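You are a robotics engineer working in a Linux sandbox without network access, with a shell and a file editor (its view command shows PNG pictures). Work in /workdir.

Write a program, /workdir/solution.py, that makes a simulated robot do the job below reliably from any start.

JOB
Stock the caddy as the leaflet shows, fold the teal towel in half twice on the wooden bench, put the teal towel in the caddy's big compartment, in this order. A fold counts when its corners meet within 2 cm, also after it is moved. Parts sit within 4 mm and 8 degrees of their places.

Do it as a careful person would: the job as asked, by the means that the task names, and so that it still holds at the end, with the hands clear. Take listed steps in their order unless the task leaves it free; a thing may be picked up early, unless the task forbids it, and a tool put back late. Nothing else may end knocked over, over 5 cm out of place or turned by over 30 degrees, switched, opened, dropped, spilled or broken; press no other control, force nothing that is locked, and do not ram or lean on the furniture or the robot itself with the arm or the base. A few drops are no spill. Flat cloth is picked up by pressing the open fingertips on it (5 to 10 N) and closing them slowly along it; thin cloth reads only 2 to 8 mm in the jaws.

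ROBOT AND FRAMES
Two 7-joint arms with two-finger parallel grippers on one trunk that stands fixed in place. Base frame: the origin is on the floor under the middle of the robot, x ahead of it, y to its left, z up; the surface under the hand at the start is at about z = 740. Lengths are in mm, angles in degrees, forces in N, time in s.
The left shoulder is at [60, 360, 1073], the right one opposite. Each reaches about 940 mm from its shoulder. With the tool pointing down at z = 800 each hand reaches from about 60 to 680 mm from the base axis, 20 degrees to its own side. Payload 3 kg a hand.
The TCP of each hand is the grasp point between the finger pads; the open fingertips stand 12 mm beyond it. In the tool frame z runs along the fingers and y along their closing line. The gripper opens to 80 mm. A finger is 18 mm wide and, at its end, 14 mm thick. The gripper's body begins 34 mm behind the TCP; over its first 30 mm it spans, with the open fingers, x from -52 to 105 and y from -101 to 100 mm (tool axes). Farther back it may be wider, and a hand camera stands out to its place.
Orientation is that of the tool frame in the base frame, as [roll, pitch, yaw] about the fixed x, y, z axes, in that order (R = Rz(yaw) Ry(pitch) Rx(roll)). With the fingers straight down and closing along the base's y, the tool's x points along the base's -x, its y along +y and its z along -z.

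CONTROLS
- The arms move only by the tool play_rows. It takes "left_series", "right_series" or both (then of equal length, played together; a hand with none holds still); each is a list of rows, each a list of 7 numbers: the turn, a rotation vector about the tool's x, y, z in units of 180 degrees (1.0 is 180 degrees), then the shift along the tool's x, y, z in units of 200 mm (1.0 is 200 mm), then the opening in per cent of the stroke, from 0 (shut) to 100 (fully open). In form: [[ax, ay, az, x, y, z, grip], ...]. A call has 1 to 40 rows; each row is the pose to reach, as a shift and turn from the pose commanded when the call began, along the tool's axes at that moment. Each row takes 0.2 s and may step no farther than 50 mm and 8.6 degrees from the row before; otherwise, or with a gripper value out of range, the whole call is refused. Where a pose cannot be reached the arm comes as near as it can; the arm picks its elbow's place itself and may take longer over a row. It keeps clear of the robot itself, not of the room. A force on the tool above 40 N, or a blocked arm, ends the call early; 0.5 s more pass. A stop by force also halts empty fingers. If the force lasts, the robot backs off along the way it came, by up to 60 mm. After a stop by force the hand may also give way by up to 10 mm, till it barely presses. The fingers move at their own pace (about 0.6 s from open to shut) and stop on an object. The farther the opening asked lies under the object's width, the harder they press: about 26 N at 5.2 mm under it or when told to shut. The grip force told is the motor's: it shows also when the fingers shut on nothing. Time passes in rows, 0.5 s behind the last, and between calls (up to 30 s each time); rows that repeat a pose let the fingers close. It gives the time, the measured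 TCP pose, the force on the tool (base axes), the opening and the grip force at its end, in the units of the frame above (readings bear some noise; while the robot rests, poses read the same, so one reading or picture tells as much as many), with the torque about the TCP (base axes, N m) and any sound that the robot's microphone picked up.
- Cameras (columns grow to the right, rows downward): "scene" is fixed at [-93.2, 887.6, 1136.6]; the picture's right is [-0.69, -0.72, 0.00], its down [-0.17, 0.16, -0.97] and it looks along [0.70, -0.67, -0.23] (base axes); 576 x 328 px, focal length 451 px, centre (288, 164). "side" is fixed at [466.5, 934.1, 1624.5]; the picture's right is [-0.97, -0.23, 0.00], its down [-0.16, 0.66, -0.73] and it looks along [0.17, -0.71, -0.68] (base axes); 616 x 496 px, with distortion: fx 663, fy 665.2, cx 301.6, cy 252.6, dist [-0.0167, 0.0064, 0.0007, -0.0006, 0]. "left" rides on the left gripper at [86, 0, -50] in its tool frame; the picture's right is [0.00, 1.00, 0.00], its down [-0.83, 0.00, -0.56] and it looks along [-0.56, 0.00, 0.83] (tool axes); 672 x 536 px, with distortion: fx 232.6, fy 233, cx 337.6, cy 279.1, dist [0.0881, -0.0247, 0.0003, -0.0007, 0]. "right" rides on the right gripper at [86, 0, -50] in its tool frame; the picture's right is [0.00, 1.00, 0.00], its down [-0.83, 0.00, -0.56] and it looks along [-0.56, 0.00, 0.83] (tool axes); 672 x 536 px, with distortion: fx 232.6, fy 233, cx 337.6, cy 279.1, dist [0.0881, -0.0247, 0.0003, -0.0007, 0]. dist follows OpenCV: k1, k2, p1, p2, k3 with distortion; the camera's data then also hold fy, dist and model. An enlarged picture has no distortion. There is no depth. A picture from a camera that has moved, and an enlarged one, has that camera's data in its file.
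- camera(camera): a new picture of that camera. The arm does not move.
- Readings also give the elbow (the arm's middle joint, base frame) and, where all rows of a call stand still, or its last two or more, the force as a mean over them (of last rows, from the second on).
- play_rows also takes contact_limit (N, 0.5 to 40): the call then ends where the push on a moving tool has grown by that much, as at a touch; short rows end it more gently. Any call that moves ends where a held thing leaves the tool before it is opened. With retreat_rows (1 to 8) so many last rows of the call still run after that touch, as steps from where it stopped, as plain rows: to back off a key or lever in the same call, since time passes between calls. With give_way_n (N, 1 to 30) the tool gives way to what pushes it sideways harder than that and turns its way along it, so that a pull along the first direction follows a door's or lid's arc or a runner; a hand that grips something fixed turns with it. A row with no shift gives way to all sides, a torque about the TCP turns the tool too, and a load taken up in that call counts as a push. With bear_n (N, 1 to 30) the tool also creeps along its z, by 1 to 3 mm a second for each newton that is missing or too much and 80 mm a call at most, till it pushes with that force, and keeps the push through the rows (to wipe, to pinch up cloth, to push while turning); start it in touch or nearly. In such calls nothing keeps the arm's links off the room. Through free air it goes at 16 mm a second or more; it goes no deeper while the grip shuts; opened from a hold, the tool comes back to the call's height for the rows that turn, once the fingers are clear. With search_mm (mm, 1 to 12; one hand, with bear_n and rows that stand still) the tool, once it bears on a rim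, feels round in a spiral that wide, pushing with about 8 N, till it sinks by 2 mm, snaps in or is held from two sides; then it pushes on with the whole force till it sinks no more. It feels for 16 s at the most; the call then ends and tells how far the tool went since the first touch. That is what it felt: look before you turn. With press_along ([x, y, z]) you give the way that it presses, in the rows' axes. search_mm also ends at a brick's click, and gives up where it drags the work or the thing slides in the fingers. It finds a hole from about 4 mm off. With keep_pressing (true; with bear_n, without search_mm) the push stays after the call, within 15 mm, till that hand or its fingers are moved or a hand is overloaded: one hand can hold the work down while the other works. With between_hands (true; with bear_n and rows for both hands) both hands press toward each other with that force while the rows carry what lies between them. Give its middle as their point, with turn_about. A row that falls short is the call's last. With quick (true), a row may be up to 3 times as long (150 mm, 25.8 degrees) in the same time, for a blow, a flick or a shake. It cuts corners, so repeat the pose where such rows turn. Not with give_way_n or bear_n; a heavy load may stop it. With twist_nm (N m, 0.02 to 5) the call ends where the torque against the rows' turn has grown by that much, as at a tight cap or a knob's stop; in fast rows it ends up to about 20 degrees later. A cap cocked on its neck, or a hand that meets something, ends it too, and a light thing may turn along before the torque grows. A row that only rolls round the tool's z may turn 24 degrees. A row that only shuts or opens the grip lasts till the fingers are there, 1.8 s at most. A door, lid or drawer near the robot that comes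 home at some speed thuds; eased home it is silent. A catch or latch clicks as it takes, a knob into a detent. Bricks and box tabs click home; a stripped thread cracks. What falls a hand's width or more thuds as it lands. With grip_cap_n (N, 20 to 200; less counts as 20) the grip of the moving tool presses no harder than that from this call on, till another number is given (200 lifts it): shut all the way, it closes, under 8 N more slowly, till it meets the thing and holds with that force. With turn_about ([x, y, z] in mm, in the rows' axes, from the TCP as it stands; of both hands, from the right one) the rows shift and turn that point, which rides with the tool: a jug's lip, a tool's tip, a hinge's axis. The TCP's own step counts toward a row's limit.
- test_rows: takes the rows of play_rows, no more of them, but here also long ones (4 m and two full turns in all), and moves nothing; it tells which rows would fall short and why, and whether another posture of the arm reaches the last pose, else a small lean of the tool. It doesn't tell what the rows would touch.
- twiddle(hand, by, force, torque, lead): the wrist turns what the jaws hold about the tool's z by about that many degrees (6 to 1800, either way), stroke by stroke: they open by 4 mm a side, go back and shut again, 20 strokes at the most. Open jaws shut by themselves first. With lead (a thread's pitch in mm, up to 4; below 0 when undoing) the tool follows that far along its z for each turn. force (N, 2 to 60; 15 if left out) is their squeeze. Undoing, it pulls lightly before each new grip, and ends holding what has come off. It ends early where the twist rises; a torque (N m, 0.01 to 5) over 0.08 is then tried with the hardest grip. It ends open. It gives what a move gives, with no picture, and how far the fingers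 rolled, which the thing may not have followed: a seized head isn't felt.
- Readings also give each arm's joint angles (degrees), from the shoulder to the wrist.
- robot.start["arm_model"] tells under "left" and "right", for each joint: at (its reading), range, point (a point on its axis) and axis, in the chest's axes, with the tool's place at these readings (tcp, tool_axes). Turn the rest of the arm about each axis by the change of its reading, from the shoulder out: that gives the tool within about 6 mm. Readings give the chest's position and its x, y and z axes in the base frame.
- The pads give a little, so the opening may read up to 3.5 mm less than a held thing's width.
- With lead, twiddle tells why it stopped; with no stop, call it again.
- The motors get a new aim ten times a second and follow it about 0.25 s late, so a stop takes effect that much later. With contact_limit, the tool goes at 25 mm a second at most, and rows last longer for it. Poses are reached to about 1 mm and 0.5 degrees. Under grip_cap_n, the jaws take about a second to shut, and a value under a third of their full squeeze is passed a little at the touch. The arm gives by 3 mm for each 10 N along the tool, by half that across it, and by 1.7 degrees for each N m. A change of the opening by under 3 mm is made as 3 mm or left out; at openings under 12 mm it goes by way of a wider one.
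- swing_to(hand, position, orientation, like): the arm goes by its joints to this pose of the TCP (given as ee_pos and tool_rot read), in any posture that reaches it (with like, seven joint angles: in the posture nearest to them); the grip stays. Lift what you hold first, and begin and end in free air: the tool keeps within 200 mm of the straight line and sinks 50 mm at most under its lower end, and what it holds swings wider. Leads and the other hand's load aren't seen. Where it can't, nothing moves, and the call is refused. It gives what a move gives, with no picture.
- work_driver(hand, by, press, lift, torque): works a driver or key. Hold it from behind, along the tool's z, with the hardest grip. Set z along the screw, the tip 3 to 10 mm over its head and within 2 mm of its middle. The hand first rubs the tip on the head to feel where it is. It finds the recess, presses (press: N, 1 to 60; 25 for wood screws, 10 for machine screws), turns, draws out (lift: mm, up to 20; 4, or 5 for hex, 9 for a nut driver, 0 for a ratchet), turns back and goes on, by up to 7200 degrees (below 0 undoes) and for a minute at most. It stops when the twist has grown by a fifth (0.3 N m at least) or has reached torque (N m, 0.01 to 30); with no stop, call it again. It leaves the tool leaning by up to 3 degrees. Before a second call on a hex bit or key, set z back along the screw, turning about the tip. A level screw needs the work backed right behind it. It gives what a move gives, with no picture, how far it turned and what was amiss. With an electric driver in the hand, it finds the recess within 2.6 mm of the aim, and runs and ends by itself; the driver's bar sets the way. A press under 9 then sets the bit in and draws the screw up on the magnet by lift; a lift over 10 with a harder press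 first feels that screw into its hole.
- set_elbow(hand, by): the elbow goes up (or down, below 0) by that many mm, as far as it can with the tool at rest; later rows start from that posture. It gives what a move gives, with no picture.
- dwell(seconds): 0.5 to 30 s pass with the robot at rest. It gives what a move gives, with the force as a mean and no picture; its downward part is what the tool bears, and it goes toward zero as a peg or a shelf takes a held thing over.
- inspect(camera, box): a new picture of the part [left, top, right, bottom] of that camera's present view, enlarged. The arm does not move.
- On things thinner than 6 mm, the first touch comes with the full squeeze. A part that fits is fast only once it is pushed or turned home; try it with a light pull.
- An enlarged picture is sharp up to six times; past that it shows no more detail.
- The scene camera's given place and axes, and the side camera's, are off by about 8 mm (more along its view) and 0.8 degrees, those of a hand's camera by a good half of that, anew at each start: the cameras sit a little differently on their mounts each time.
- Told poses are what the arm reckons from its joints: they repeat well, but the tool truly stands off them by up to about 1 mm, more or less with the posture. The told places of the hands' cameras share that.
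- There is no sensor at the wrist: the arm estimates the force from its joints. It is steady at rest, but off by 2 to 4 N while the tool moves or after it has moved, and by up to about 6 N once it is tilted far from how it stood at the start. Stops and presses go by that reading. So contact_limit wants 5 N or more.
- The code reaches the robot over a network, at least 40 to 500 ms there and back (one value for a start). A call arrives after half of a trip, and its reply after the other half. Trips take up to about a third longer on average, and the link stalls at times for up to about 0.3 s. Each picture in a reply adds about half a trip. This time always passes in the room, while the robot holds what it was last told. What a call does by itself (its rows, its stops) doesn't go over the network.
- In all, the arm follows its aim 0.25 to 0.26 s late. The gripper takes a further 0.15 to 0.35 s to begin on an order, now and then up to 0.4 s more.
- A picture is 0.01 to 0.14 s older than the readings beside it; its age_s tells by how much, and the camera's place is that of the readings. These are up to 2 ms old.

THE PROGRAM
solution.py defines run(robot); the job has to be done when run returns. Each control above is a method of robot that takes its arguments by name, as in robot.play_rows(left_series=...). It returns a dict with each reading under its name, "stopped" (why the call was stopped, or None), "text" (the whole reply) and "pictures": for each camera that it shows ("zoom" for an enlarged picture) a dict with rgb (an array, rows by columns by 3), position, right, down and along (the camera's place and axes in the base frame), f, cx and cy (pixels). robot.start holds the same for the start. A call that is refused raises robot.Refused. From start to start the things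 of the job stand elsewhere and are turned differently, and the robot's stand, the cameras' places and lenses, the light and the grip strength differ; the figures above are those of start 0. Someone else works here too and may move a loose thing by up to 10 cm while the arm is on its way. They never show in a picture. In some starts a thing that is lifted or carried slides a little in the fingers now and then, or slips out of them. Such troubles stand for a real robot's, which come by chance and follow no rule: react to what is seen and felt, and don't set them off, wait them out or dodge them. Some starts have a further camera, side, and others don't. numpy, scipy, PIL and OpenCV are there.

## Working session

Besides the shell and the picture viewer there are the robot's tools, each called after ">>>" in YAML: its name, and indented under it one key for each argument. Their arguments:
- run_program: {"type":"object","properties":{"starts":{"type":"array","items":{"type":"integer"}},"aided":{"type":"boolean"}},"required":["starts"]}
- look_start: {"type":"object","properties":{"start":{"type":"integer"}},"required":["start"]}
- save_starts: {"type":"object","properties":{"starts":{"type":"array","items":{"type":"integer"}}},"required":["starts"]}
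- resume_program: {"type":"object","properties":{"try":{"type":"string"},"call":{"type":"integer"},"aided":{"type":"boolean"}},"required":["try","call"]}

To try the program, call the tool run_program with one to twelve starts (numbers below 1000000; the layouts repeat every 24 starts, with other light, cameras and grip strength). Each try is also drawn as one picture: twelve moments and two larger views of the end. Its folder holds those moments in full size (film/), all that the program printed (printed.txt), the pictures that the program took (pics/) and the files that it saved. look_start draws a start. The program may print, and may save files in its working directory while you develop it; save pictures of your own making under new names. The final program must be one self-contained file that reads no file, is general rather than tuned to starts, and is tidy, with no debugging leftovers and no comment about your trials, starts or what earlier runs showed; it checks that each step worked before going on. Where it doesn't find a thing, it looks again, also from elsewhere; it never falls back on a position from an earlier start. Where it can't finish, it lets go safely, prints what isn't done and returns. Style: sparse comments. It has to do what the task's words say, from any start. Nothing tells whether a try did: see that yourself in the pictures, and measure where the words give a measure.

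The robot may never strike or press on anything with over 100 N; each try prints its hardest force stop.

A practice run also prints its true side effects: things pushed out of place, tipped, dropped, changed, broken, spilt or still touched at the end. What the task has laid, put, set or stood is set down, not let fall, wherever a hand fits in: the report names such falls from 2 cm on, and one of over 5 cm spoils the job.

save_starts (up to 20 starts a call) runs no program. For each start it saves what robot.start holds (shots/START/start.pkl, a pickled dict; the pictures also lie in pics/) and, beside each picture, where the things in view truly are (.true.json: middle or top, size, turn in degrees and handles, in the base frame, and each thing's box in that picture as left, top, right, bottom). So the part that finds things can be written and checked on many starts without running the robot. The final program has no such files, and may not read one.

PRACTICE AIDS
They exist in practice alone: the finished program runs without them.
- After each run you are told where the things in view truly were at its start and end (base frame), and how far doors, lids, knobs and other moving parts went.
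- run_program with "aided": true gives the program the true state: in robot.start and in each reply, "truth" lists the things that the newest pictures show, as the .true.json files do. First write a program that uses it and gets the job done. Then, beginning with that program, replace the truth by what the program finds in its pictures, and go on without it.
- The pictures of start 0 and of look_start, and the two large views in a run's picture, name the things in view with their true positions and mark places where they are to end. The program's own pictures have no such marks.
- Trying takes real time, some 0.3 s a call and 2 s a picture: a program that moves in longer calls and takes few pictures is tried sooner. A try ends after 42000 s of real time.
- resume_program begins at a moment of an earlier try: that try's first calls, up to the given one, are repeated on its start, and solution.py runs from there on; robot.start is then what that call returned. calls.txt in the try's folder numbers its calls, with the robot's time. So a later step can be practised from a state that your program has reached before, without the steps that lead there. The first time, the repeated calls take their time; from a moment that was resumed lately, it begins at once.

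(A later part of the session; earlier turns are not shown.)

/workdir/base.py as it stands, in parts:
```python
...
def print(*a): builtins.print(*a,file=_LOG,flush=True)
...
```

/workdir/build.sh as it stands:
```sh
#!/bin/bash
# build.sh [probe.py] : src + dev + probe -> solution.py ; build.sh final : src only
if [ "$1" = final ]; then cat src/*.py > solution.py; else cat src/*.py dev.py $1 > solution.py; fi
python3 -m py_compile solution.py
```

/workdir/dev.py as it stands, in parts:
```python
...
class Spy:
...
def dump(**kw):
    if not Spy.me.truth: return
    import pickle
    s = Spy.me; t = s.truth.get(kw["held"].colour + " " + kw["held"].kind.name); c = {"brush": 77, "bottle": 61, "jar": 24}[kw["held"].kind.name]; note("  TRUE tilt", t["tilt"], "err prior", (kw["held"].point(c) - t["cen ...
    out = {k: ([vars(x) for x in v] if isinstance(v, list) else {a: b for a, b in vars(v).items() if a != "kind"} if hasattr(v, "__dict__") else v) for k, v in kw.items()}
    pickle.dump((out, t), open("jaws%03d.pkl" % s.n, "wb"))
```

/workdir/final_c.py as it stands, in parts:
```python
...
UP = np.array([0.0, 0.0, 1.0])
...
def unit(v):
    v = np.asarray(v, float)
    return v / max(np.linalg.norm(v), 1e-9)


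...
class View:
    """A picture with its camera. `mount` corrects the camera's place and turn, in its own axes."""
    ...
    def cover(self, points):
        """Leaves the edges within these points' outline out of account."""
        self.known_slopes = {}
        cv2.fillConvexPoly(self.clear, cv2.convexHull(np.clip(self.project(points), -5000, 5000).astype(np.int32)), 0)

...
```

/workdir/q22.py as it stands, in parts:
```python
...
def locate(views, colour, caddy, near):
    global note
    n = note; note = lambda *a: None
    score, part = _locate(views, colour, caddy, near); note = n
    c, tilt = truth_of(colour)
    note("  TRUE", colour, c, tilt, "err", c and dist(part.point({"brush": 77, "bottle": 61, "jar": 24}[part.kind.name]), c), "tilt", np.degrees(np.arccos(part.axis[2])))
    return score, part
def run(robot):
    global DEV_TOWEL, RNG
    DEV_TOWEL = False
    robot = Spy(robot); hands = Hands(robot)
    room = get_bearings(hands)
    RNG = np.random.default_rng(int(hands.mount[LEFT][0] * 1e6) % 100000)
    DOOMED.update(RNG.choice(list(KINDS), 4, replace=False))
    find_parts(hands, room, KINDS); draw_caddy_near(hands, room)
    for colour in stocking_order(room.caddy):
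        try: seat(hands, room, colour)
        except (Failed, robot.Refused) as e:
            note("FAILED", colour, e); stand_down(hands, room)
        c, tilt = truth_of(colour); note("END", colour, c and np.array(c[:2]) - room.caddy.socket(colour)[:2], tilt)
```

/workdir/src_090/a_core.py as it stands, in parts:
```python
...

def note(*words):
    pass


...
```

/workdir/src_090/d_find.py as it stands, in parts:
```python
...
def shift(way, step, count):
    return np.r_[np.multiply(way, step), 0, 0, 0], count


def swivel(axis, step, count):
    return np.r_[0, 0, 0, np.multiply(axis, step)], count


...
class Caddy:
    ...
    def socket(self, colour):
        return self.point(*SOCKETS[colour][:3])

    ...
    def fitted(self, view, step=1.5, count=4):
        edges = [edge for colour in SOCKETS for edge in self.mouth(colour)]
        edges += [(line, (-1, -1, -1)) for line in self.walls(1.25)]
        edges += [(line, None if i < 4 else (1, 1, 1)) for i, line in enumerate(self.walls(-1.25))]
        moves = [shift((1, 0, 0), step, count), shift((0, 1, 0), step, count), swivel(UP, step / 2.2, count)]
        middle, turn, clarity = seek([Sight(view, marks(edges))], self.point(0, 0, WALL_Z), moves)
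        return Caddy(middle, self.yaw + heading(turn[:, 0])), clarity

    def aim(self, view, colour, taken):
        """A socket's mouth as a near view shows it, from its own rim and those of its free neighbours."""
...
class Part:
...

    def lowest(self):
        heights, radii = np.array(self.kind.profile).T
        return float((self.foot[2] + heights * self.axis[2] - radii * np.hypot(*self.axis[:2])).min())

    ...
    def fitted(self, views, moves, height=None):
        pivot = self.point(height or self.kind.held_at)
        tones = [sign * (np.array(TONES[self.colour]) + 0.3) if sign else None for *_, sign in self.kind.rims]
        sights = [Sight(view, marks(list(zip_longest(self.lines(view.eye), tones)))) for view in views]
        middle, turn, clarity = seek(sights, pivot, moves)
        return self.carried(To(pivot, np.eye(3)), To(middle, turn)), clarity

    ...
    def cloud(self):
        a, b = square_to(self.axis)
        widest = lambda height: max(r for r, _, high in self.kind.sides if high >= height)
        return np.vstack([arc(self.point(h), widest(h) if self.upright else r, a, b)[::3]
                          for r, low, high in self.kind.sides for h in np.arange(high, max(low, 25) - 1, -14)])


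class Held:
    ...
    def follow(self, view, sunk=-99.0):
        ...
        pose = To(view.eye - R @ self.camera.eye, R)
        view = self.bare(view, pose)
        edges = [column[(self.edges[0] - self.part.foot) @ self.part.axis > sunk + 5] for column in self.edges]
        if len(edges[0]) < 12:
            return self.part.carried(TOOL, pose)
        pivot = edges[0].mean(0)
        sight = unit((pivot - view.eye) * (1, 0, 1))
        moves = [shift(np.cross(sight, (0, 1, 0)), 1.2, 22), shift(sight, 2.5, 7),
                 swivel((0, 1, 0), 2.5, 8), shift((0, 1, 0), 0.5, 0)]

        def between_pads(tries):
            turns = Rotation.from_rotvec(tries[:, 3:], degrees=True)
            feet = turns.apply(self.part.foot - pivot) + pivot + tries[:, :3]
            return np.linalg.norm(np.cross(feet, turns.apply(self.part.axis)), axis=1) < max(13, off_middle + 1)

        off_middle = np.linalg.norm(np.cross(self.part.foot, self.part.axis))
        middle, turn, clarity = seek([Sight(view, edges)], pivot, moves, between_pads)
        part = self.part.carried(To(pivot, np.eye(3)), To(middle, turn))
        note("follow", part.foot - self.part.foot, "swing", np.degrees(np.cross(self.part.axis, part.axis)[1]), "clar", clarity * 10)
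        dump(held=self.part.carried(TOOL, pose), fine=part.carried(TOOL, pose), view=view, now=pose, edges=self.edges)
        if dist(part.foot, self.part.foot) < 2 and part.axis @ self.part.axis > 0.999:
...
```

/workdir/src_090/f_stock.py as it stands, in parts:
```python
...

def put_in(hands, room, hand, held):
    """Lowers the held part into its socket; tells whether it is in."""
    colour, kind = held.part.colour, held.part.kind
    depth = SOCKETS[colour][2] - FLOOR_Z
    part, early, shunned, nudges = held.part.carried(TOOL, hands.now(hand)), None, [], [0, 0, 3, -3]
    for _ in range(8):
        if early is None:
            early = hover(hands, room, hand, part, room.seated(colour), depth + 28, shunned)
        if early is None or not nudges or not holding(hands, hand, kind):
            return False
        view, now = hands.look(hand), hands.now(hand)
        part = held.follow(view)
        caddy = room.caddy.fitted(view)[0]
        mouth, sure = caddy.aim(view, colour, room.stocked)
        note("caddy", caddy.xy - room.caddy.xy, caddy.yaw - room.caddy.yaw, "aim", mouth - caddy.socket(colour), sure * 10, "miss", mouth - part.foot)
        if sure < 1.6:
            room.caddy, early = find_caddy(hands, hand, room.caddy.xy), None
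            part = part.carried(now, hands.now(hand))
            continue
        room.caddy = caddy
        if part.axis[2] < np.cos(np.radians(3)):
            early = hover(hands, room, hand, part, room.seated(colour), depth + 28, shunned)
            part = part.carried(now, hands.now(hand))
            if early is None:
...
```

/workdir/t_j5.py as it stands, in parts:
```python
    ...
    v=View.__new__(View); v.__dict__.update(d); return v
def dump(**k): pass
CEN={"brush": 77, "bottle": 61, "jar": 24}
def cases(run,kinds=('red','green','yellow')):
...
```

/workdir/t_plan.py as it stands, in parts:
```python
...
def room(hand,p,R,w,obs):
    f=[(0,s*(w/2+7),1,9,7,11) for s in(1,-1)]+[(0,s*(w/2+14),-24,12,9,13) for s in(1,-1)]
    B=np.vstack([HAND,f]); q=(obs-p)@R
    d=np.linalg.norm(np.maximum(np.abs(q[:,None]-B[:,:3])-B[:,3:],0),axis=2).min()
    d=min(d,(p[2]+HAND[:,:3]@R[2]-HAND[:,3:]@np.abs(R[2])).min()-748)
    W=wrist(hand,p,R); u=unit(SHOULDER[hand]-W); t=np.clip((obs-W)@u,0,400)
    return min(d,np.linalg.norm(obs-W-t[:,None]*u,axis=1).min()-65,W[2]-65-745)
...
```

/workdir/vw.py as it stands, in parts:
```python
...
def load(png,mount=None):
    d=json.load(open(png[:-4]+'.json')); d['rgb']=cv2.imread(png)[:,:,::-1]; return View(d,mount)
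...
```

```bash
cd /workdir; cp final_c.py solution.py; cut -c1-200 runs/093_start1068/log.txt | grep -v " test " | head -80
```

```text
  2 351.4 caddy votes 5.6
 10 364.5   TRUE pink [727,140,766] 88 err [0.9,0.3,-0.5] tilt 88.2
 10 364.5 located pink from [727,140] at [727,116,765] [0.5,10,0.3] 35.9
 12 364.5 transfer left pink 6.0 refused 0 grasp [729,159,766] [-92.7,26.2] 0.0 place [581,181,792] [8,-62]
 14 373.3 before grasp [727,112,765] [0.1,-4,0] clarity 24.9 like 10.0
 17 378.0 holds 43.7 [0.9,0.3,-0.3]
 19 378.0 hover [8,-61.7] early 0.0 merit 8.8
 21 385.3 follow [2.1,0.1,4.5] swing 4.3 clar 32.8
 21 385.3   TRUE tilt 1 err prior [-2.1,0.4,1.1] fit [-0.9,0.5,4.1] 4.1
 21 385.3 caddy [-0.1,1.3] -0.1 aim [2.4,-1.1,3.1] 13.0 miss [7.6,1.3,-24.2]
 23 389.9 caddy votes 5.1
 24 389.9 hover [8,-57.3] early 0.0 merit 12.5
 26 393.8 follow [-0.2,0.1,-0.2] swing -0.4 clar 36.1
 26 393.8   TRUE tilt 5 err prior [-1.3,0.7,4] fit [-1.4,0.8,4] 0.3
 26 393.8 caddy [-0.2,1.5] 0.0 aim [2.1,-1,3.2] 12.9 miss [2.3,-0.2,-25.5]
 28 397.9 caddy votes 5.1
 29 397.9 hover [8,-57.3] early 0.0 merit 12.5
 31 401.8 follow [0.1,-0,0.1] swing 0.2 clar 35.9
 31 401.8   TRUE tilt 5 err prior [-0.7,0.2,3.9] fit [-0.6,0.2,3.9] 0.6
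 31 401.8 caddy [0,1.4] -0.1 aim [0.5,1,-1.6] 11.2 miss [0.9,4.4,-29]
 33 405.9 caddy votes 5.1
 34 405.9 hover [8,-57.3] early 0.0 merit 12.5
 36 409.8 follow [1.1,-0.1,2.5] swing 1.8 clar 34.3
 36 409.8   TRUE tilt 5 err prior [-1.8,-0.1,3] fit [-1.2,-0.1,4.8] 1.8
 36 409.8 caddy [0.1,0.9] -0.1 aim [2.8,-2.9,2.3] 12.5 miss [6.3,-0.4,-25.1]
 38 413.9 caddy votes 5.1
 39 413.9 hover [-1,-55.6] early 0.0 merit 12.5
 41 417.4 follow [0.5,0,-0.1] swing 0.1 clar 36.0
 41 417.4   TRUE tilt 7 err prior [-1.6,0,4.3] fit [-1.1,0,4.2] 0.3
 41 417.4 caddy [-0.2,1.9] -0.1 aim [2.9,-1.2,1.6] 13.4 miss [4.1,0,-25.7]
 43 421.2 caddy votes 5.1
 44 421.2 hover [-1,-55.5] early 0.0 merit 12.5
 46 424.8 follow [-2.8,0,-7.3] swing -11.9 clar 36.7
 46 424.8   TRUE tilt 7 err prior [-1.3,-0.2,3.8] fit [-1.7,-0.2,0.9] 12.1
 46 424.8 caddy [-0.3,1.5] 0.1 aim [1.9,-1.2,3.4] 12.8 miss [-6.2,1,-27.2]
 48 428.7 caddy votes 5.1
 49 428.7 hover [17,-67.5] early 5.0 merit 7.8
 51 433.0 follow [0.1,0,0.2] swing 0.4 clar 33.8
 51 433.0   TRUE tilt 5 err prior [-1.3,-0.1,0.1] fit [-1.2,-0,0.2] 0.6
 51 433.0 caddy [-0.5,1] -0.2 aim [2.7,-1.6,3.6] 21.2 miss [2.8,0.3,-24.2]
 53 436.4 sunk 11.9 of 12.0 [-5.5,-1.1,0.3] [21,71,-22,58,42,122,15]
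 54 436.4 follow [-0.2,0,0] swing -0.1 clar 33.7
 54 436.4   TRUE tilt 5 err prior [-2,0.3,0.9] fit [-2.1,0.3,0.9] 0.1
 54 436.4 verify [-0.2,-0.1,0.8]
 59 444.4 in place? pink [1.2,-0.9,0] 18.0 7.0
 59 444.4 STOCKED pink
```

```bash
cd /workdir; for d in runs/0{56,60,66,67,68}_start*; do awk -v d=${d##*/} '$3=="transfer"{c=$5} /held thing left/{printf "%s:%s ", d, c}' $d/log.txt; done; echo; ls -d runs/0{56,60,66,67,68}_start* | wc -l; echo "jar placings by tilt (all logged runs):"; grep -h -E "transfer (left|right) (pink|purple)" runs/0{56,58,60,66,67,68}_start*/log.txt | sed 's/.*place \[[^]]*\] \[[^,]*,\([^]]*\)\]/\1/' | awk '{printf "%d\n",$1}' | sort -n | uniq -c | tr '\n' ';'; echo; echo "unsure aims:"; for d in runs/0{56,58,60,66,67,68}_start*; do awk -v d=${d##*/} '$3=="transfer"{c=$5; t=$NF} $3=="caddy" && $6=="aim" && $8<16 {printf "%s:%s%s ", d, c, t}' $d/log.txt; done | cut -c1-1500
```

```text
056_start50:green 056_start50:green 056_start58:orange 056_start65:orange 056_start65:pink 056_start69:purple 060_start101:orange 060_start101:orange 060_start109:blue 060_start109:purple 060_start112:green 060_start112:green 060_start99:green 066_start127:pink 066_start127:purple 066_start129:green 066_start132:blue 066_start132:purple 066_start134:orange 066_start134:blue 066_start137:yellow 066_start137:orange 067_start167:green 067_start167:pink 068_start145:red 068_start165:green 
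60
jar placings by tilt (all logged runs):
     16 -62;      4 -52;      7 -42;     13 -28;     25 -20;      3 -15;    178 0;     18 15;     34 20;     14 30;     29 42;      1 121;      2 124;      2 131;      1 137;      1 140;      3 143;      1 144;      2 146;      2 150;      1 156;      1 157;      1 158;      1 162;      2 165;      1 166;      1 169;      1 179;      1 180;      1 191;      1 196;      1 205;      1 208;      2 219;      1 233;      2 247;      1 250;      1 270;
unsure aims:
058_start86:purple[-168,-62] 058_start86:purple[-168,-62] 058_start86:purple[-168,-62] 058_start86:purple[-168,-62] 058_start86:purple[-168,-62] 058_start86:purple[-168,-62] 058_start86:purple[-168,-62] 058_start86:purple[-168,-62] 
```

```bash
cd /workdir; cat > t_e.py <<'E'
import glob,re,collections,numpy as np
rows=collections.defaultdict(list)
for f in sorted(sum([glob.glob('runs/0%d_start*/log.txt'%n) for n in (56,58,60,66,67,68,93)],[])):
    c=None;t=None;cur=None
    for l in open(f):
        w=l.split()
        if len(w)<4: continue
        if w[2]=='transfer': c=w[4]
        if w[2]=='hover': t=eval(w[3])[1]
        if w[2]=='follow': sw=float(w[5])
        if w[2]=='TRUE' and w[3]=='tilt': tt=float(w[4]); fit=eval(w[9]); ft=float(w[10])
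        if w[2]=='caddy' and len(w)>7 and w[5]=='aim':
            k='jar' if c in('pink','purple') else 'bottle' if c in ('blue','orange') else 'brush'
            cur=dict(f=f[5:-8],aim=eval(w[6]),sure=float(w[7]),sw=sw,dt=abs(tt-ft),sunk=None); rows[k,int(round(t/15)*15)].append(cur)
        if w[2]=='sunk' and cur: cur['sunk']=float(w[3])-float(w[5]); cur=None
for k in sorted(rows):
    r=rows[k]; a=np.array([x['aim'] for x in r]); s=[x['sunk'] for x in r if x['sunk'] is not None]
    print(k,len(r),'|aim xy| med %.1f max %.1f'%(np.median(np.hypot(*a.T[:2])),np.hypot(*a.T[:2]).max()),'z med %.1f'%np.median(a[:,2]),'sure min %.0f med %.0f'%(min(x['sure'] for x in r),np.median([x['sure'] for x in r])),'tilt err p90 %.1f max %.1f'%(np.percentile([x['dt'] for x in r],90),max(x['dt'] for x in r)),'short>3:',sum(v<-3 for v in s),'of',len(s))
E
python3 t_e.py
```

```text
('bottle', -60) 2 |aim xy| med 3.6 max 4.4 z med -2.8 sure min 24 med 24 tilt err p90 1.0 max 1.0 short>3: 0 of 2
('bottle', -45) 2 |aim xy| med 0.5 max 0.9 z med 2.2 sure min 29 med 33 tilt err p90 0.3 max 0.3 short>3: 1 of 2
('bottle', -15) 4 |aim xy| med 1.3 max 2.0 z med 2.2 sure min 34 med 36 tilt err p90 0.6 max 0.7 short>3: 0 of 4
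('bottle', 0) 20 |aim xy| med 0.9 max 2.0 z med 1.6 sure min 32 med 40 tilt err p90 0.9 max 0.9 short>3: 0 of 20
('bottle', 15) 60 |aim xy| med 0.4 max 1.3 z med 0.6 sure min 32 med 43 tilt err p90 0.9 max 1.4 short>3: 1 of 60
('bottle', 30) 14 |aim xy| med 0.4 max 0.9 z med 0.6 sure min 42 med 48 tilt err p90 0.7 max 0.7 short>3: 0 of 14
('bottle', 45) 29 |aim xy| med 0.4 max 1.7 z med 0.2 sure min 48 med 62 tilt err p90 0.7 max 1.8 short>3: 4 of 29
('brush', 60) 188 |aim xy| med 0.8 max 4.6 z med 0.1 sure min 50 med 66 tilt err p90 0.9 max 3.9 short>3: 7 of 188
('jar', -75) 7 |aim xy| med 1.7 max 3.0 z med 1.3 sure min 12 med 12 tilt err p90 4.3 max 4.8 short>3: 0 of 1
('jar', -60) 8 |aim xy| med 2.9 max 4.0 z med 2.7 sure min 11 med 13 tilt err p90 5.6 max 6.7 short>3: 0 of 1
('jar', -45) 6 |aim xy| med 0.7 max 5.1 z med 0.9 sure min 17 med 27 tilt err p90 3.3 max 6.2 short>3: 1 of 6
('jar', -15) 2 |aim xy| med 0.4 max 0.4 z med -0.1 sure min 36 med 38 tilt err p90 2.0 max 2.2 short>3: 0 of 2
('jar', 0) 90 |aim xy| med 0.2 max 3.0 z med 0.1 sure min 22 med 48 tilt err p90 0.6 max 1.2 short>3: 5 of 89
('jar', 15) 19 |aim xy| med 0.2 max 1.5 z med 0.0 sure min 31 med 55 tilt err p90 0.7 max 5.2 short>3: 0 of 19
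('jar', 30) 10 |aim xy| med 0.6 max 1.6 z med 0.5 sure min 53 med 63 tilt err p90 0.4 max 0.9 short>3: 0 of 10
('jar', 45) 7 |aim xy| med 1.5 max 2.8 z med 0.1 sure min 64 med 65 tilt err p90 1.5 max 2.7 short>3: 0 of 7
```

```bash
cd /workdir; python3 - <<'E'
def sub(p,a,b):
    s=open(p).read(); assert s.count(a)==1,(p,a,s.count(a)); open(p,'w').write(s.replace(a,b))
sub('src/d_find.py','''    def lowest(self):
''','''    def end_on(self, eye):
        return unit(eye - self.foot) @ self.axis > 0.97

    def lowest(self):
''')
sub('src/d_find.py','''                 swivel((0, 1, 0), 2.5, 8), shift((0, 1, 0), 0.5, 0)]
''','''                 swivel((0, 1, 0), 2.5, 8), shift((0, 1, 0), 0.5, 0)]
        if self.part.end_on(view.eye):
            # a swing doesn't show from this side
            del moves[2]
''')
sub('src/f_stock.py','''        caddy = room.caddy.fitted(view)[0]
        mouth, sure = caddy.aim(view, colour, room.stocked)
''','''        caddy, mouth, sure = sighted_socket(view, room, part)
''')
sub('src/f_stock.py','''def put_in(hands, room, hand, held):
''','''def sighted_socket(view, room, part):
    """The caddy, the mouth of a held part's socket, and how clearly they are seen. Seen end on, the part hides its socket."""
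    if part.end_on(view.eye):
        view.cover(part.cloud())
        caddy, clarity = room.caddy.fitted(view)
        return caddy, caddy.socket(part.colour), clarity
    caddy = room.caddy.fitted(view)[0]
    return caddy, *caddy.aim(view, part.colour, room.stocked)


def put_in(hands, room, hand, held):
''')
E
cat > t_eo.py <<'E'
import sys, json, glob, numpy as np, cv2
exec(''.join(open(f).read() for f in sorted(glob.glob('src/*.py'))).replace('def note(*words):','def dump(**k): pass\ndef note(*words):'))
def pic(f):
    d=json.load(open(f+'.json')); d['rgb']=cv2.imread(f+'.png')[:,:,::-1]; return d
mount=np.array([-7.15,2.0,3.75,0.15,-0.5,-0.22])
for n in (270,275,280,285,290,295,304):
    v=View(pic('runs/091_start1068/pics/%d_left'%n),mount)
    c=Caddy((693,110),-177); plain=c.fitted(v)
    part=Part('pink',c.socket('pink')+28*UP); v.cover(part.cloud()); cov=c.fitted(v)
    print(n,part.end_on(v.eye),np.round(plain[0].socket('pink')[:2],1),round(plain[1],2),'covered',np.round(cov[0].socket('pink')[:2],1),round(cov[1],2), 'off by 25:',round(Caddy((693,135),-177).fitted(v)[1],2),round(Caddy((725,110),-177).fitted(v)[1],2))
E
python3 t_eo.py
```

```text
270 True [581.3 182.5] 2.14 covered [581.3 182.5] 2.37 off by 25: 1.53 1.54
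275 True [581.4 181.9] 2.23 covered [581.4 181.9] 2.57 off by 25: 1.54 1.27
280 True [581.5 181.7] 2.12 covered [581.3 181.7] 2.48 off by 25: 1.61 1.35
285 True [581.7 181.4] 2.34 covered [581.7 181.5] 2.47 off by 25: 1.56 1.24
290 True [581.7 181.5] 2.29 covered [581.5 181.5] 2.5 off by 25: 1.6 1.53
295 True [581.7 181.6] 2.53 covered [582.  181.6] 2.55 off by 25: 1.52 1.45
304 True [582.  181.5] 2.5 covered [582.3 181.6] 2.51 off by 25: 1.57 1.34
```

```bash
cd /workdir; sed -i 's/if sure < 1.6:/if sure < 1.8:/' src/f_stock.py; sed 's/DOOMED.update(RNG.choice(list(KINDS), 4, replace=False))/DOOMED.update(["pink", "purple", RNG.choice(["blue", "orange"]), RNG.choice(["red", "green", "yellow"])])/' q22.py > q42.py; python3 - <<'E'
s=open('/workdir/q42.py').read()
s=s.replace('''    note("  TRUE", colour, c, tilt,''','''    import pickle; pickle.dump(dict(colour=colour, foot=part.foot, axis=part.axis, caddy=(caddy.xy, caddy.yaw), true=c), open("loc%03d.pkl" % Spy.me.n, "wb"))
    note("  TRUE", colour, c, tilt,''')
open('/workdir/q42.py','w').write(s)
E
./build.sh q42.py
```

```text
(no output)
```

>>> run_program:
  starts: [168,170,173,175,177,178,180,182,183,186,188,191]
  aided: true

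```text
start 168: the program ran to its end; ended at 883 s after 519 calls; force stops 0; side effects: caddy purple was dropped, not set down; caddy pink was dropped, not set down; caddy orange was dropped, not set down; picture: runs/094_start168/film.png
truly, at the start (base frame, mm): grey caddy middle [726.0, 94.0, 762.0], turned -110.0 degrees; green brush middle [652.0, 425.0, 758.0], turned -90.0 degrees; red brush middle [652.0, 385.0, 758.0], turned -90.0 degrees; yellow brush middle [652.0, 345.0, 758.0], turned -90.0 degrees; orange bottle middle [858.0, 419.0, 805.0], turned -90.0 degrees; blue bottle middle [858.0, 351.0, 805.0], turned -90.0 degrees; purple jar middle [784.0, 349.0, 768.0], turned -90.0 degrees; pink jar middle [784.0, 421.0, 768.0], turned -90.0 degrees; teal towel middle [691.0, -304.0, 759.0], its own corners [[695.0, -267.0, 742.0], [781.0, -342.0, 741.0], [719.0, -344.0, 783.0], [552.0, -250.0, 741.0]], 34% lying open; wooden bench top [930.0, 150.0, 740.0], turned -90.0 degrees; caddy's big compartment top [712.0, 136.0, 744.0], turned -110.0 degrees; white drying tray middle [730.0, 385.0, 749.0], turned -90.0 degrees
truly, at the end (base frame, mm): grey caddy middle [716.0, 112.0, 762.0], turned -110.0 degrees; green brush middle [802.0, 34.0, 821.0], turned -155.0 degrees; red brush middle [832.0, 118.0, 821.0], turned -56.0 degrees; yellow brush middle [817.0, 76.0, 821.0], turned -155.0 degrees; orange bottle middle [824.0, 254.0, 758.0], turned -95.0 degrees; blue bottle middle [853.0, 177.0, 805.0], turned -130.0 degrees; purple jar middle [699.0, 3.0, 768.0], turned -155.0 degrees; pink jar middle [608.0, 36.0, 768.0], turned -145.0 degrees; teal towel middle [691.0, -304.0, 759.0], its own corners [[695.0, -267.0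, 742.0], [781.0, -342.0, 741.0], [719.0, -344.0, 783.0], [552.0, -250.0, 741.0]], 34% lying open; wooden bench top [930.0, 150.0, 740.0], turned -90.0 degrees; caddy's big compartment top [702.0, 154.0, 744.0], turned -110.0 degrees; white drying tray middle [732.0, 388.0, 749.0], turned -91.0 degrees

start 170: the program ran to its end; ended at 753 s after 2023 calls; force stops 0; side effects: none; picture: runs/094_start170/film.png
truly, at the start (base frame, mm): grey caddy middle [802.0, 132.0, 762.0], turned -92.0 degrees; green brush middle [702.0, 425.0, 758.0], turned -90.0 degrees; red brush middle [702.0, 385.0, 758.0], turned -90.0 degrees; yellow brush middle [702.0, 345.0, 758.0], turned -90.0 degrees; orange bottle middle [901.0, 475.0, 801.0], turned -121.0 degrees; blue bottle middle [908.0, 351.0, 805.0], turned -90.0 degrees; purple jar middle [834.0, 349.0, 768.0], turned -90.0 degrees; pink jar middle [834.0, 421.0, 768.0], turned -90.0 degrees; teal towel middle [701.0, -235.0, 761.0], its own corners [[719.0, -247.0, 741.0], [729.0, -325.0, 741.0], [712.0, -287.0, 778.0], [614.0, -123.0, 741.0]], 31% lying open; wooden bench top [980.0, 150.0, 740.0], turned -90.0 degrees; caddy's big compartment top [776.0, 168.0, 744.0], turned -92.0 degrees; white drying tray middle [780.0, 385.0, 749.0], turned -90.0 degrees
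truly, at the end (base frame, mm): grey caddy middle [827.0, 46.0, 762.0], turned -92.0 degrees; green brush middle [702.0, 425.0, 758.0], turned -90.0 degrees; red brush middle [702.0, 385.0, 758.0], turned -90.0 degrees; yellow brush middle [702.0, 345.0, 758.0], turned -90.0 degrees; orange bottle middle [901.0, 475.0, 801.0], turned -121.0 degrees; blue bottle middle [936.0, 150.0, 805.0], turned -131.0 degrees; purple jar middle [845.0, -63.0, 768.0], turned -25.0 degrees; pink jar middle [749.0, -61.0, 768.0], turned 12.0 degrees; teal towel middle [701.0, -235.0, 761.0], its own corners [[719.0, -247.0, 741.0], [729.0, -325.0, 741.0], [712.0, -287.0, 778.0], [614.0, -123.0, 741.0]], 31% lying open; wooden bench top [980.0, 150.0, 740.0], turned -90.0 degrees; caddy's big compartment top [800.0, 81.0, 744.0], turned -92.0 degrees

start 173: the program ran to its end; ended at 875 s after 499 calls; force stops 0; side effects: caddy pink was dropped, not set down; caddy orange was dropped, not set down; caddy purple was dropped, not set down; picture: runs/094_start173/film.png
truly, at the start (base frame, mm): grey caddy middle [735.0, -21.0, 762.0], turned -162.0 degrees; green brush middle [652.0, 275.0, 758.0], turned -90.0 degrees; red brush middle [652.0, 235.0, 758.0], turned -90.0 degrees; yellow brush middle [652.0, 195.0, 758.0], turned -90.0 degrees; orange bottle middle [821.0, 390.0, 801.0], turned 63.0 degrees; blue bottle middle [858.0, 201.0, 805.0], turned -90.0 degrees; purple jar middle [784.0, 199.0, 768.0], turned -90.0 degrees; pink jar middle [784.0, 271.0, 768.0], turned -90.0 degrees; teal towel middle [709.0, -463.0, 763.0], its own corners [[725.0, -443.0, 741.0], [760.0, -536.0, 741.0], [735.0, -499.0, 793.0], [600.0, -396.0, 741.0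]], 26% lying open; wooden bench top [930.0, 0.0, 740.0], turned -90.0 degrees; caddy's big compartment top [759.0, 16.0, 744.0], turned -162.0 degrees; white drying tray middle [730.0, 235.0, 749.0], turned -90.0 degrees
truly, at the end (base frame, mm): grey caddy middle [718.0, -21.0, 762.0], turned -161.0 degrees; green brush middle [709.0, -136.0, 821.0], turned 170.0 degrees; red brush middle [794.0, -107.0, 821.0], turned -150.0 degrees; yellow brush middle [753.0, -122.0, 821.0], turned -20.0 degrees; orange bottle middle [649.0, -157.0, 805.0], turned -42.0 degrees; blue bottle middle [854.0, -88.0, 805.0], turned -110.0 degrees; purple jar middle [622.0, -73.0, 768.0], turned 1.0 degrees; pink jar middle [805.0, 85.0, 766.0], turned 35.0 degrees; teal towel middle [709.0, -463.0, 763.0], its own corners [[725.0, -443.0, 741.0], [760.0, -536.0, 741.0], [735.0, -499.0, 793.0], [600.0, -396.0, 741.0]], 26% lying open; wooden bench top [930.0, 0.0, 740.0], turned -90.0 degrees; caddy's big compartment top [742.0, 17.0, 744.0], turned -161.0 degrees; white drying tray middle [730.0, 235.0, 749.0], turned -90.0 degrees; caddy leaflet middle [1045.0, 11.0, 873.0], turned -88.0 degrees

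start 175: the program ran to its end; ended at 797 s after 462 calls; force stops 0; side effects: none; picture: runs/094_start175/film.png
truly, at the start (base frame, mm): grey caddy middle [733.0, 38.0, 762.0], turned 27.0 degrees; green brush middle [652.0, 375.0, 758.0], turned -90.0 degrees; red brush middle [652.0, 335.0, 758.0], turned -90.0 degrees; yellow brush middle [652.0, 295.0, 758.0], turned -90.0 degrees; orange bottle middle [858.0, 369.0, 805.0], turned -90.0 degrees; blue bottle middle [843.0, 291.0, 805.0], turned 85.0 degrees; purple jar middle [784.0, 299.0, 768.0], turned -90.0 degrees; pink jar middle [784.0, 371.0, 768.0], turned -90.0 degrees; teal towel middle [748.0, -288.0, 762.0], its own corners [[769.0, -292.0, 741.0], [812.0, -361.0, 741.0], [767.0, -331.0, 794.0], [670.0, -170.0, 741.0]], 31% lying open; wooden bench top [930.0, 100.0, 740.0], turned -90.0 degrees; caddy's big compartment top [714.0, -2.0, 744.0], turned 27.0 degrees; white drying tray middle [730.0, 335.0, 749.0], turned -90.0 degrees
truly, at the end (base frame, mm): grey caddy middle [714.0, 37.0, 762.0], turned 27.0 degrees; green brush middle [703.0, 153.0, 821.0], turned -106.0 degrees; red brush middle [626.0, 113.0, 821.0], turned -149.0 degrees; yellow brush middle [666.0, 134.0, 821.0], turned -115.0 degrees; orange bottle middle [763.0, 183.0, 805.0], turned -147.0 degrees; blue bottle middle [570.0, 84.0, 805.0], turned 9.0 degrees; purple jar middle [802.0, 105.0, 768.0], turned -127.0 degrees; pink jar middle [846.0, 18.0, 768.0], turned 16.0 degrees; teal towel middle [748.0, -288.0, 762.0], its own corners [[769.0, -292.0, 741.0], [812.0, -361.0, 741.0], [767.0, -331.0, 794.0], [670.0, -170.0, 741.0]], 31% lying open; wooden bench top [930.0, 100.0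, 740.0], turned -90.0 degrees; caddy's big compartment top [696.0, -3.0, 744.0], turned 27.0 degrees; white drying tray middle [730.0, 336.0, 749.0], turned -90.0 degrees; caddy leaflet middle [1044.0, 26.0, 873.0], turned -89.0 degrees

start 177: the program ran to its end; ended at 518 s after 292 calls; force stops 0; side effects: caddy pink was dropped, not set down; caddy blue was dropped, not set down; caddy purple was dropped, not set down; picture: runs/094_start177/film.png
truly, at the start (base frame, mm): grey caddy middle [795.0, 102.0, 762.0], turned -110.0 degrees; green brush middle [702.0, 425.0, 758.0], turned -90.0 degrees; red brush middle [702.0, 385.0, 758.0], turned -90.0 degrees; yellow brush middle [702.0, 345.0, 758.0], turned -90.0 degrees; orange bottle middle [916.0, 526.0, 801.0], turned 66.0 degrees; blue bottle middle [908.0, 351.0, 805.0], turned -90.0 degrees; purple jar middle [834.0, 349.0, 768.0], turned -90.0 degrees; pink jar middle [834.0, 421.0, 768.0], turned -90.0 degrees; teal towel middle [754.0, -280.0, 761.0], its own corners [[775.0, -280.0, 741.0], [816.0, -344.0, 756.0], [765.0, -334.0, 781.0], [689.0, -170.0, 741.0]], 28% lying open; wooden bench top [980.0, 150.0, 740.0], turned -90.0 degrees; caddy's big compartment top [780.0, 144.0, 744.0], turned -110.0 degrees; white drying tray middle [780.0, 385.0, 749.0], turned -90.0 degrees
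truly, at the end (base frame, mm): grey caddy middle [759.0, 104.0, 762.0], turned -109.0 degrees; green brush middle [911.0, 15.0, 769.0], turned -126.0 degrees; red brush middle [875.0, 112.0, 821.0], turned -108.0 degrees; yellow brush middle [861.0, 69.0, 821.0], turned -106.0 degrees; orange bottle middle [826.0, -33.0, 805.0], turned 55.0 degrees; blue bottle middle [895.0, 172.0, 805.0], turned -94.0 degrees; purple jar middle [810.0, 117.0, 766.0], turned -27.0 degrees; pink jar middle [653.0, 26.0, 768.0], turned -142.0 degrees; teal towel middle [754.0, -280.0, 761.0], its own corners [[775.0, -280.0, 741.0], [816.0, -344.0, 756.0], [765.0, -334.0, 781.0], [689.0, -170.0, 741.0]], 28% lying open; wooden bench top [980.0, 150.0, 740.0], turned -90.0 degrees; caddy's big compartment top [744.0, 146.0, 744.0], turned -109.0 degrees; white drying tray middle [780.0, 386.0, 749.0], turned -90.0 degrees

start 178: the program ran to its end; ended at 1037 s after 579 calls; force stops 0; side effects: caddy pink was dropped, not set down; caddy blue was dropped, not set down; caddy purple was dropped, not set down; picture: runs/094_start178/film.png
truly, at the start (base frame, mm): grey caddy middle [720.0, 27.0, 762.0], turned -13.0 degrees; green brush middle [652.0, 325.0, 758.0], turned -90.0 degrees; red brush middle [652.0, 285.0, 758.0], turned -90.0 degrees; yellow brush middle [652.0, 245.0, 758.0], turned -90.0 degrees; orange bottle middle [878.0, 401.0, 801.0], turned -143.0 degrees; blue bottle middle [841.0, 241.0, 805.0], turned -167.0 degrees; purple jar middle [784.0, 249.0, 768.0], turned -90.0 degrees; pink jar middle [784.0, 321.0, 768.0], turned -90.0 degrees; teal towel middle [743.0, -430.0, 759.0], its own corners [[762.0, -428.0, 741.0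], [805.0, -503.0, 741.0], [770.0, -460.0, 794.0], [636.0, -333.0, 741.0]], 30% lying open; wooden bench top [930.0, 50.0, 740.0], turned -90.0 degrees; caddy's big compartment top [679.0, 7.0, 744.0], turned -13.0 degrees
truly, at the end (base frame, mm): grey caddy middle [706.0, -1.0, 762.0], turned -23.0 degrees; green brush middle [790.0, 81.0, 821.0], turned -157.0 degrees; red brush middle [706.0, 115.0, 821.0], turned -158.0 degrees; yellow brush middle [748.0, 98.0, 821.0], turned -148.0 degrees; orange bottle middle [847.0, 57.0, 805.0], turned -160.0 degrees; blue bottle middle [685.0, 186.0, 758.0], turned -100.0 degrees; purple jar middle [813.0, -23.0, 768.0], turned -77.0 degrees; pink jar middle [598.0, 46.0, 766.0], turned -32.0 degrees; teal towel middle [743.0, -430.0, 759.0], its own corners [[762.0, -428.0, 741.0], [805.0, -503.0, 741.0], [770.0, -460.0, 794.0], [636.0, -333.0, 741.0]], 30% lying open; wooden bench top [930.0, 50.0, 740.0], turned -90.0 degrees; caddy's big compartment top [663.0, -13.0, 744.0], turned -23.0 degrees; caddy leaflet middle [1029.0, 60.0, 873.0], turned -92.0 degrees; white drying tray middle [730.0, 284.0, 749.0], turned -90.0 degrees

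start 180: the program ran to its end; ended at 567 s after 262 calls; force stops 0; side effects: caddy blue was dropped, not set down; caddy pink was dropped, not set down; caddy purple was dropped, not set down; picture: runs/094_start180/film.png
truly, at the start (base frame, mm): grey caddy middle [728.0, 109.0, 762.0], turned -178.0 degrees; green brush middle [652.0, 425.0, 758.0], turned -90.0 degrees; red brush middle [652.0, 385.0, 758.0], turned -90.0 degrees; yellow brush middle [652.0, 345.0, 758.0], turned -90.0 degrees; orange bottle middle [881.0, 508.0, 801.0], turned 46.0 degrees; blue bottle middle [858.0, 351.0, 805.0], turned -90.0 degrees; purple jar middle [784.0, 349.0, 768.0], turned -90.0 degrees; pink jar middle [784.0, 421.0, 768.0], turned -90.0 degrees; teal towel middle [719.0, -330.0, 763.0], its own corners [[733.0, -319.0, 741.0], [799.0, -386.0, 741.0], [743.0, -368.0, 787.0], [608.0, -233.0, 741.0]], 31% lying open; wooden bench top [930.0, 150.0, 740.0], turned -90.0 degrees; caddy's big compartment top [762.0, 138.0, 744.0], turned -178.0 degrees; white drying tray middle [730.0, 385.0, 749.0], turned -90.0 degrees
truly, at the end (base frame, mm): grey caddy middle [692.0, 108.0, 762.0], turned -177.0 degrees; green brush middle [653.0, -1.0, 821.0], turned -176.0 degrees; red brush middle [742.0, 3.0, 821.0], turned 171.0 degrees; yellow brush middle [698.0, 1.0, 821.0], turned -178.0 degrees; orange bottle middle [589.0, -4.0, 805.0], turned -8.0 degrees; blue bottle middle [805.0, 7.0, 805.0], turned -90.0 degrees; purple jar middle [585.0, 84.0, 768.0], turned -106.0 degrees; pink jar middle [582.0, 179.0, 768.0], turned 19.0 degrees; teal towel middle [719.0, -330.0, 763.0], its own corners [[733.0, -319.0, 741.0], [799.0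, -386.0, 741.0], [743.0, -368.0, 787.0], [608.0, -233.0, 741.0]], 31% lying open; wooden bench top [930.0, 150.0, 740.0], turned -90.0 degrees; caddy's big compartment top [726.0, 138.0, 744.0], turned -177.0 degrees; white drying tray middle [730.0, 385.0, 749.0], turned -90.0 degrees

start 182: the program ran to its end; ended at 755 s after 352 calls; force stops 1, the hardest at 51 N; side effects: none; picture: runs/094_start182/film.png
truly, at the start (base frame, mm): grey caddy middle [720.0, 17.0, 762.0], turned -79.0 degrees; green brush middle [652.0, 325.0, 758.0], turned -90.0 degrees; red brush middle [652.0, 285.0, 758.0], turned -90.0 degrees; yellow brush middle [652.0, 245.0, 758.0], turned -90.0 degrees; orange bottle middle [887.0, 391.0, 801.0], turned 49.0 degrees; blue bottle middle [858.0, 251.0, 805.0], turned -90.0 degrees; purple jar middle [784.0, 249.0, 768.0], turned -90.0 degrees; pink jar middle [784.0, 321.0, 768.0], turned -90.0 degrees; teal towel middle [745.0, -402.0, 759.0], its own corners [[763.0, -409.0, 741.0], [775.0, -502.0, 741.0], [735.0, -453.0, 781.0], [688.0, -274.0, 741.0]], 31% lying open; wooden bench top [930.0, 50.0, 740.0], turned -90.0 degrees; caddy's big compartment top [686.0, 46.0, 744.0], turned -79.0 degrees
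truly, at the end (base frame, mm): grey caddy middle [719.0, 16.0, 762.0], turned -79.0 degrees; green brush middle [832.0, -7.0, 821.0], turned -98.0 degrees; red brush middle [928.0, 151.0, 749.0], turned 10.0 degrees; yellow brush middle [823.0, 37.0, 821.0], turned -132.0 degrees; orange bottle middle [859.0, 181.0, 760.0], turned -135.0 degrees; blue bottle middle [804.0, 143.0, 805.0], turned -95.0 degrees; purple jar middle [758.0, -85.0, 768.0], turned -114.0 degrees; pink jar middle [665.0, -103.0, 768.0], turned -124.0 degrees; teal towel middle [745.0, -402.0, 759.0], its own corners [[763.0, -409.0, 741.0], [775.0, -502.0, 741.0], [735.0, -453.0, 781.0], [688.0, -274.0, 741.0]], 31% lying open; wooden bench top [930.0, 50.0, 740.0], turned -90.0 degrees; caddy's big compartment top [685.0, 46.0, 744.0], turned -79.0 degrees; white drying tray middle [730.0, 286.0, 749.0], turned -90.0 degrees; caddy leaflet middle [1061.0, -1.0, 873.0], turned -81.0 degrees

start 183: the program ran to its end; ended at 946 s after 560 calls; force stops 0; side effects: caddy orange was dropped, not set down; caddy purple was dropped, not set down; caddy pink was dropped, not set down; picture: runs/094_start183/film.png
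truly, at the start (base frame, mm): grey caddy middle [738.0, -65.0, 762.0], turned 142.0 degrees; green brush middle [652.0, 275.0, 758.0], turned -90.0 degrees; red brush middle [652.0, 235.0, 758.0], turned -90.0 degrees; yellow brush middle [652.0, 195.0, 758.0], turned -90.0 degrees; orange bottle middle [932.0, 357.0, 801.0], turned -46.0 degrees; blue bottle middle [858.0, 201.0, 805.0], turned -90.0 degrees; purple jar middle [784.0, 199.0, 768.0], turned -90.0 degrees; pink jar middle [784.0, 271.0, 768.0], turned -90.0 degrees; teal towel middle [680.0, -484.0, 761.0], its own corners [[697.0, -478.0, 742.0], [758.0, -556.0, 741.0], [713.0, -519.0, 796.0], [566.0, -396.0, 741.0]], 30% lying open; wooden bench top [930.0, 0.0, 740.0], turned -90.0 degrees; caddy's big compartment top [782.0, -65.0, 744.0], turned 142.0 degrees
truly, at the end (base frame, mm): grey caddy middle [741.0, -67.0, 762.0], turned 142.0 degrees; green brush middle [640.0, -122.0, 821.0], turned 128.0 degrees; red brush middle [710.0, -178.0, 821.0], turned -179.0 degrees; yellow brush middle [675.0, -151.0, 821.0], turned 158.0 degrees; orange bottle middle [590.0, -85.0, 805.0], turned 136.0 degrees; blue bottle middle [760.0, -218.0, 805.0], turned 119.0 degrees; purple jar middle [644.0, -16.0, 768.0], turned -50.0 degrees; pink jar middle [703.0, 60.0, 768.0], turned 18.0 degrees; teal towel middle [680.0, -484.0, 761.0], its own corners [[697.0, -478.0, 742.0], [758.0, -556.0, 741.0], [713.0, -519.0, 796.0], [566.0, -396.0, 741.0]], 30% lying open; wooden bench top [930.0, 0.0, 740.0], turned -90.0 degrees; caddy's big compartment top [786.0, -67.0, 744.0], turned 142.0 degrees; white drying tray middle [728.0, 241.0, 749.0], turned -91.0 degrees

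start 186: the program ran to its end; ended at 610 s after 334 calls; force stops 0; side effects: caddy orange was dropped, not set down; caddy purple was dropped, not set down; caddy pink was dropped, not set down; picture: runs/094_start186/film.png
truly, at the start (base frame, mm): grey caddy middle [738.0, -57.0, 762.0], turned 124.0 degrees; green brush middle [652.0, 275.0, 758.0], turned -90.0 degrees; red brush middle [652.0, 235.0, 758.0], turned -90.0 degrees; yellow brush middle [652.0, 195.0, 758.0], turned -90.0 degrees; orange bottle middle [839.0, 383.0, 801.0], turned 124.0 degrees; blue bottle middle [858.0, 201.0, 805.0], turned -90.0 degrees; purple jar middle [784.0, 199.0, 768.0], turned -90.0 degrees; pink jar middle [784.0, 271.0, 768.0], turned -90.0 degrees; teal towel middle [714.0, -494.0, 761.0], its own corners [[724.0, -475.0, 741.0], [806.0, -534.0, 741.0], [747.0, -526.0, 787.0], [582.0, -446.0, 741.0]], 31% lying open; wooden bench top [930.0, 0.0, 740.0], turned -90.0 degrees; caddy's big compartment top [780.0, -71.0, 744.0], turned 124.0 degrees; white drying tray middle [730.0, 235.0, 749.0], turned -90.0 degrees
truly, at the end (base frame, mm):

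start 188: the program ran to its end; ended at 573 s after 324 calls; force stops 0; side effects: none; picture: runs/094_start188/film.png
truly, at the start (base frame, mm): grey caddy middle [748.0, 154.0, 762.0], turned -124.0 degrees; green brush middle [652.0, 475.0, 758.0], turned -90.0 degrees; red brush middle [652.0, 435.0, 758.0], turned -90.0 degrees; yellow brush middle [652.0, 395.0, 758.0], turned -90.0 degrees; orange bottle middle [855.0, 454.0, 805.0], turned -99.0 degrees; blue bottle middle [858.0, 401.0, 805.0], turned -90.0 degrees; purple jar middle [784.0, 399.0, 768.0], turned -90.0 degrees; pink jar middle [784.0, 471.0, 768.0], turned -90.0 degrees; teal towel middle [675.0, -214.0, 759.0], its own corners [[693.0, -212.0, 741.0], [728.0, -285.0, 741.0], [655.0, -281.0, 775.0], [610.0, -79.0, 741.0]], 32% lying open; wooden bench top [930.0, 200.0, 740.0], turned -90.0 degrees; caddy's big compartment top [744.0, 199.0, 744.0], turned -124.0 degrees; white drying tray middle [730.0, 435.0, 749.0], turned -90.0 degrees
truly, at the end (base frame, mm): grey caddy middle [748.0, 154.0, 762.0], turned -123.0 degrees; green brush middle [812.0, 58.0, 821.0], turned -130.0 degrees; red brush middle [861.0, 134.0, 821.0], turned -154.0 degrees; yellow brush middle [836.0, 96.0, 821.0], turned -103.0 degrees; orange bottle middle [778.0, 6.0, 805.0], turned -77.0 degrees; blue bottle middle [896.0, 186.0, 805.0], turned -159.0 degrees; purple jar middle [870.0, 470.0, 768.0], turned 70.0 degrees; pink jar middle [625.0, 104.0, 768.0], turned 106.0 degrees; teal towel middle [675.0, -214.0, 759.0], its own corners [[693.0, -212.0, 741.0], [728.0, -285.0, 741.0], [655.0, -281.0, 775.0], [610.0, -79.0, 741.0]], 32% lying open; wooden bench top [930.0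, 200.0, 740.0], turned -90.0 degrees; caddy's big compartment top [743.0, 199.0, 744.0], turned -123.0 degrees; white drying tray middle [730.0, 435.0, 749.0], turned -90.0 degrees

start 191: the program ran to its end; ended at 653 s after 319 calls; force stops 0; side effects: none; picture: runs/094_start191/film.png
truly, at the start (base frame, mm): grey caddy middle [761.0, -15.0, 762.0], turned 80.0 degrees; green brush middle [652.0, 325.0, 758.0], turned -90.0 degrees; red brush middle [652.0, 285.0, 758.0], turned -90.0 degrees; yellow brush middle [652.0, 245.0, 758.0], turned -90.0 degrees; orange bottle middle [858.0, 319.0, 805.0], turned -90.0 degrees; blue bottle middle [858.0, 251.0, 805.0], turned -90.0 degrees; purple jar middle [784.0, 249.0, 768.0], turned -90.0 degrees; pink jar middle [784.0, 321.0, 768.0], turned -90.0 degrees; teal towel middle [675.0, -389.0, 760.0], its own corners [[693.0, -357.0, 744.0], [747.0, -450.0, 741.0], [688.0, -429.0, 793.0], [582.0, -299.0, 741.0]], 30% lying open; wooden bench top [930.0, 50.0, 740.0], turned -90.0 degrees; caddy's big compartment top [783.0, -55.0, 744.0], turned 80.0 degrees; white drying tray middle [730.0, 285.0, 749.0], turned -90.0 degrees
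truly, at the end (base frame, mm): grey caddy middle [760.0, -15.0, 762.0], turned 80.0 degrees; green brush middle [662.0, 47.0, 821.0], turned -161.0 degrees; red brush middle [647.0, -41.0, 821.0], turned -151.0 degrees; yellow brush middle [655.0, 2.0, 821.0], turned 63.0 degrees; orange bottle middle [673.0, 109.0, 805.0], turned -117.0 degrees; blue bottle middle [637.0, -104.0, 805.0], turned -20.0 degrees; purple jar middle [759.0, 94.0, 768.0], turned -145.0 degrees; pink jar middle [854.0, 78.0, 768.0], turned -27.0 degrees; teal towel middle [675.0, -389.0, 760.0], its own corners [[693.0, -357.0, 744.0], [747.0, -450.0, 741.0], [688.0, -429.0, 793.0], [582.0, -299.0, 741.0]], 30% lying open; wooden bench top [930.0, 50.0, 740.0], turned -90.0 degrees; caddy's big compartment top [782.0, -55.0, 744.0], turned 80.0 degrees; white drying tray middle [732.0, 287.0, 749.0], turned -89.0 degrees; caddy leaflet middle [1045.0, 58.0, 873.0], turned -91.0 degrees
```

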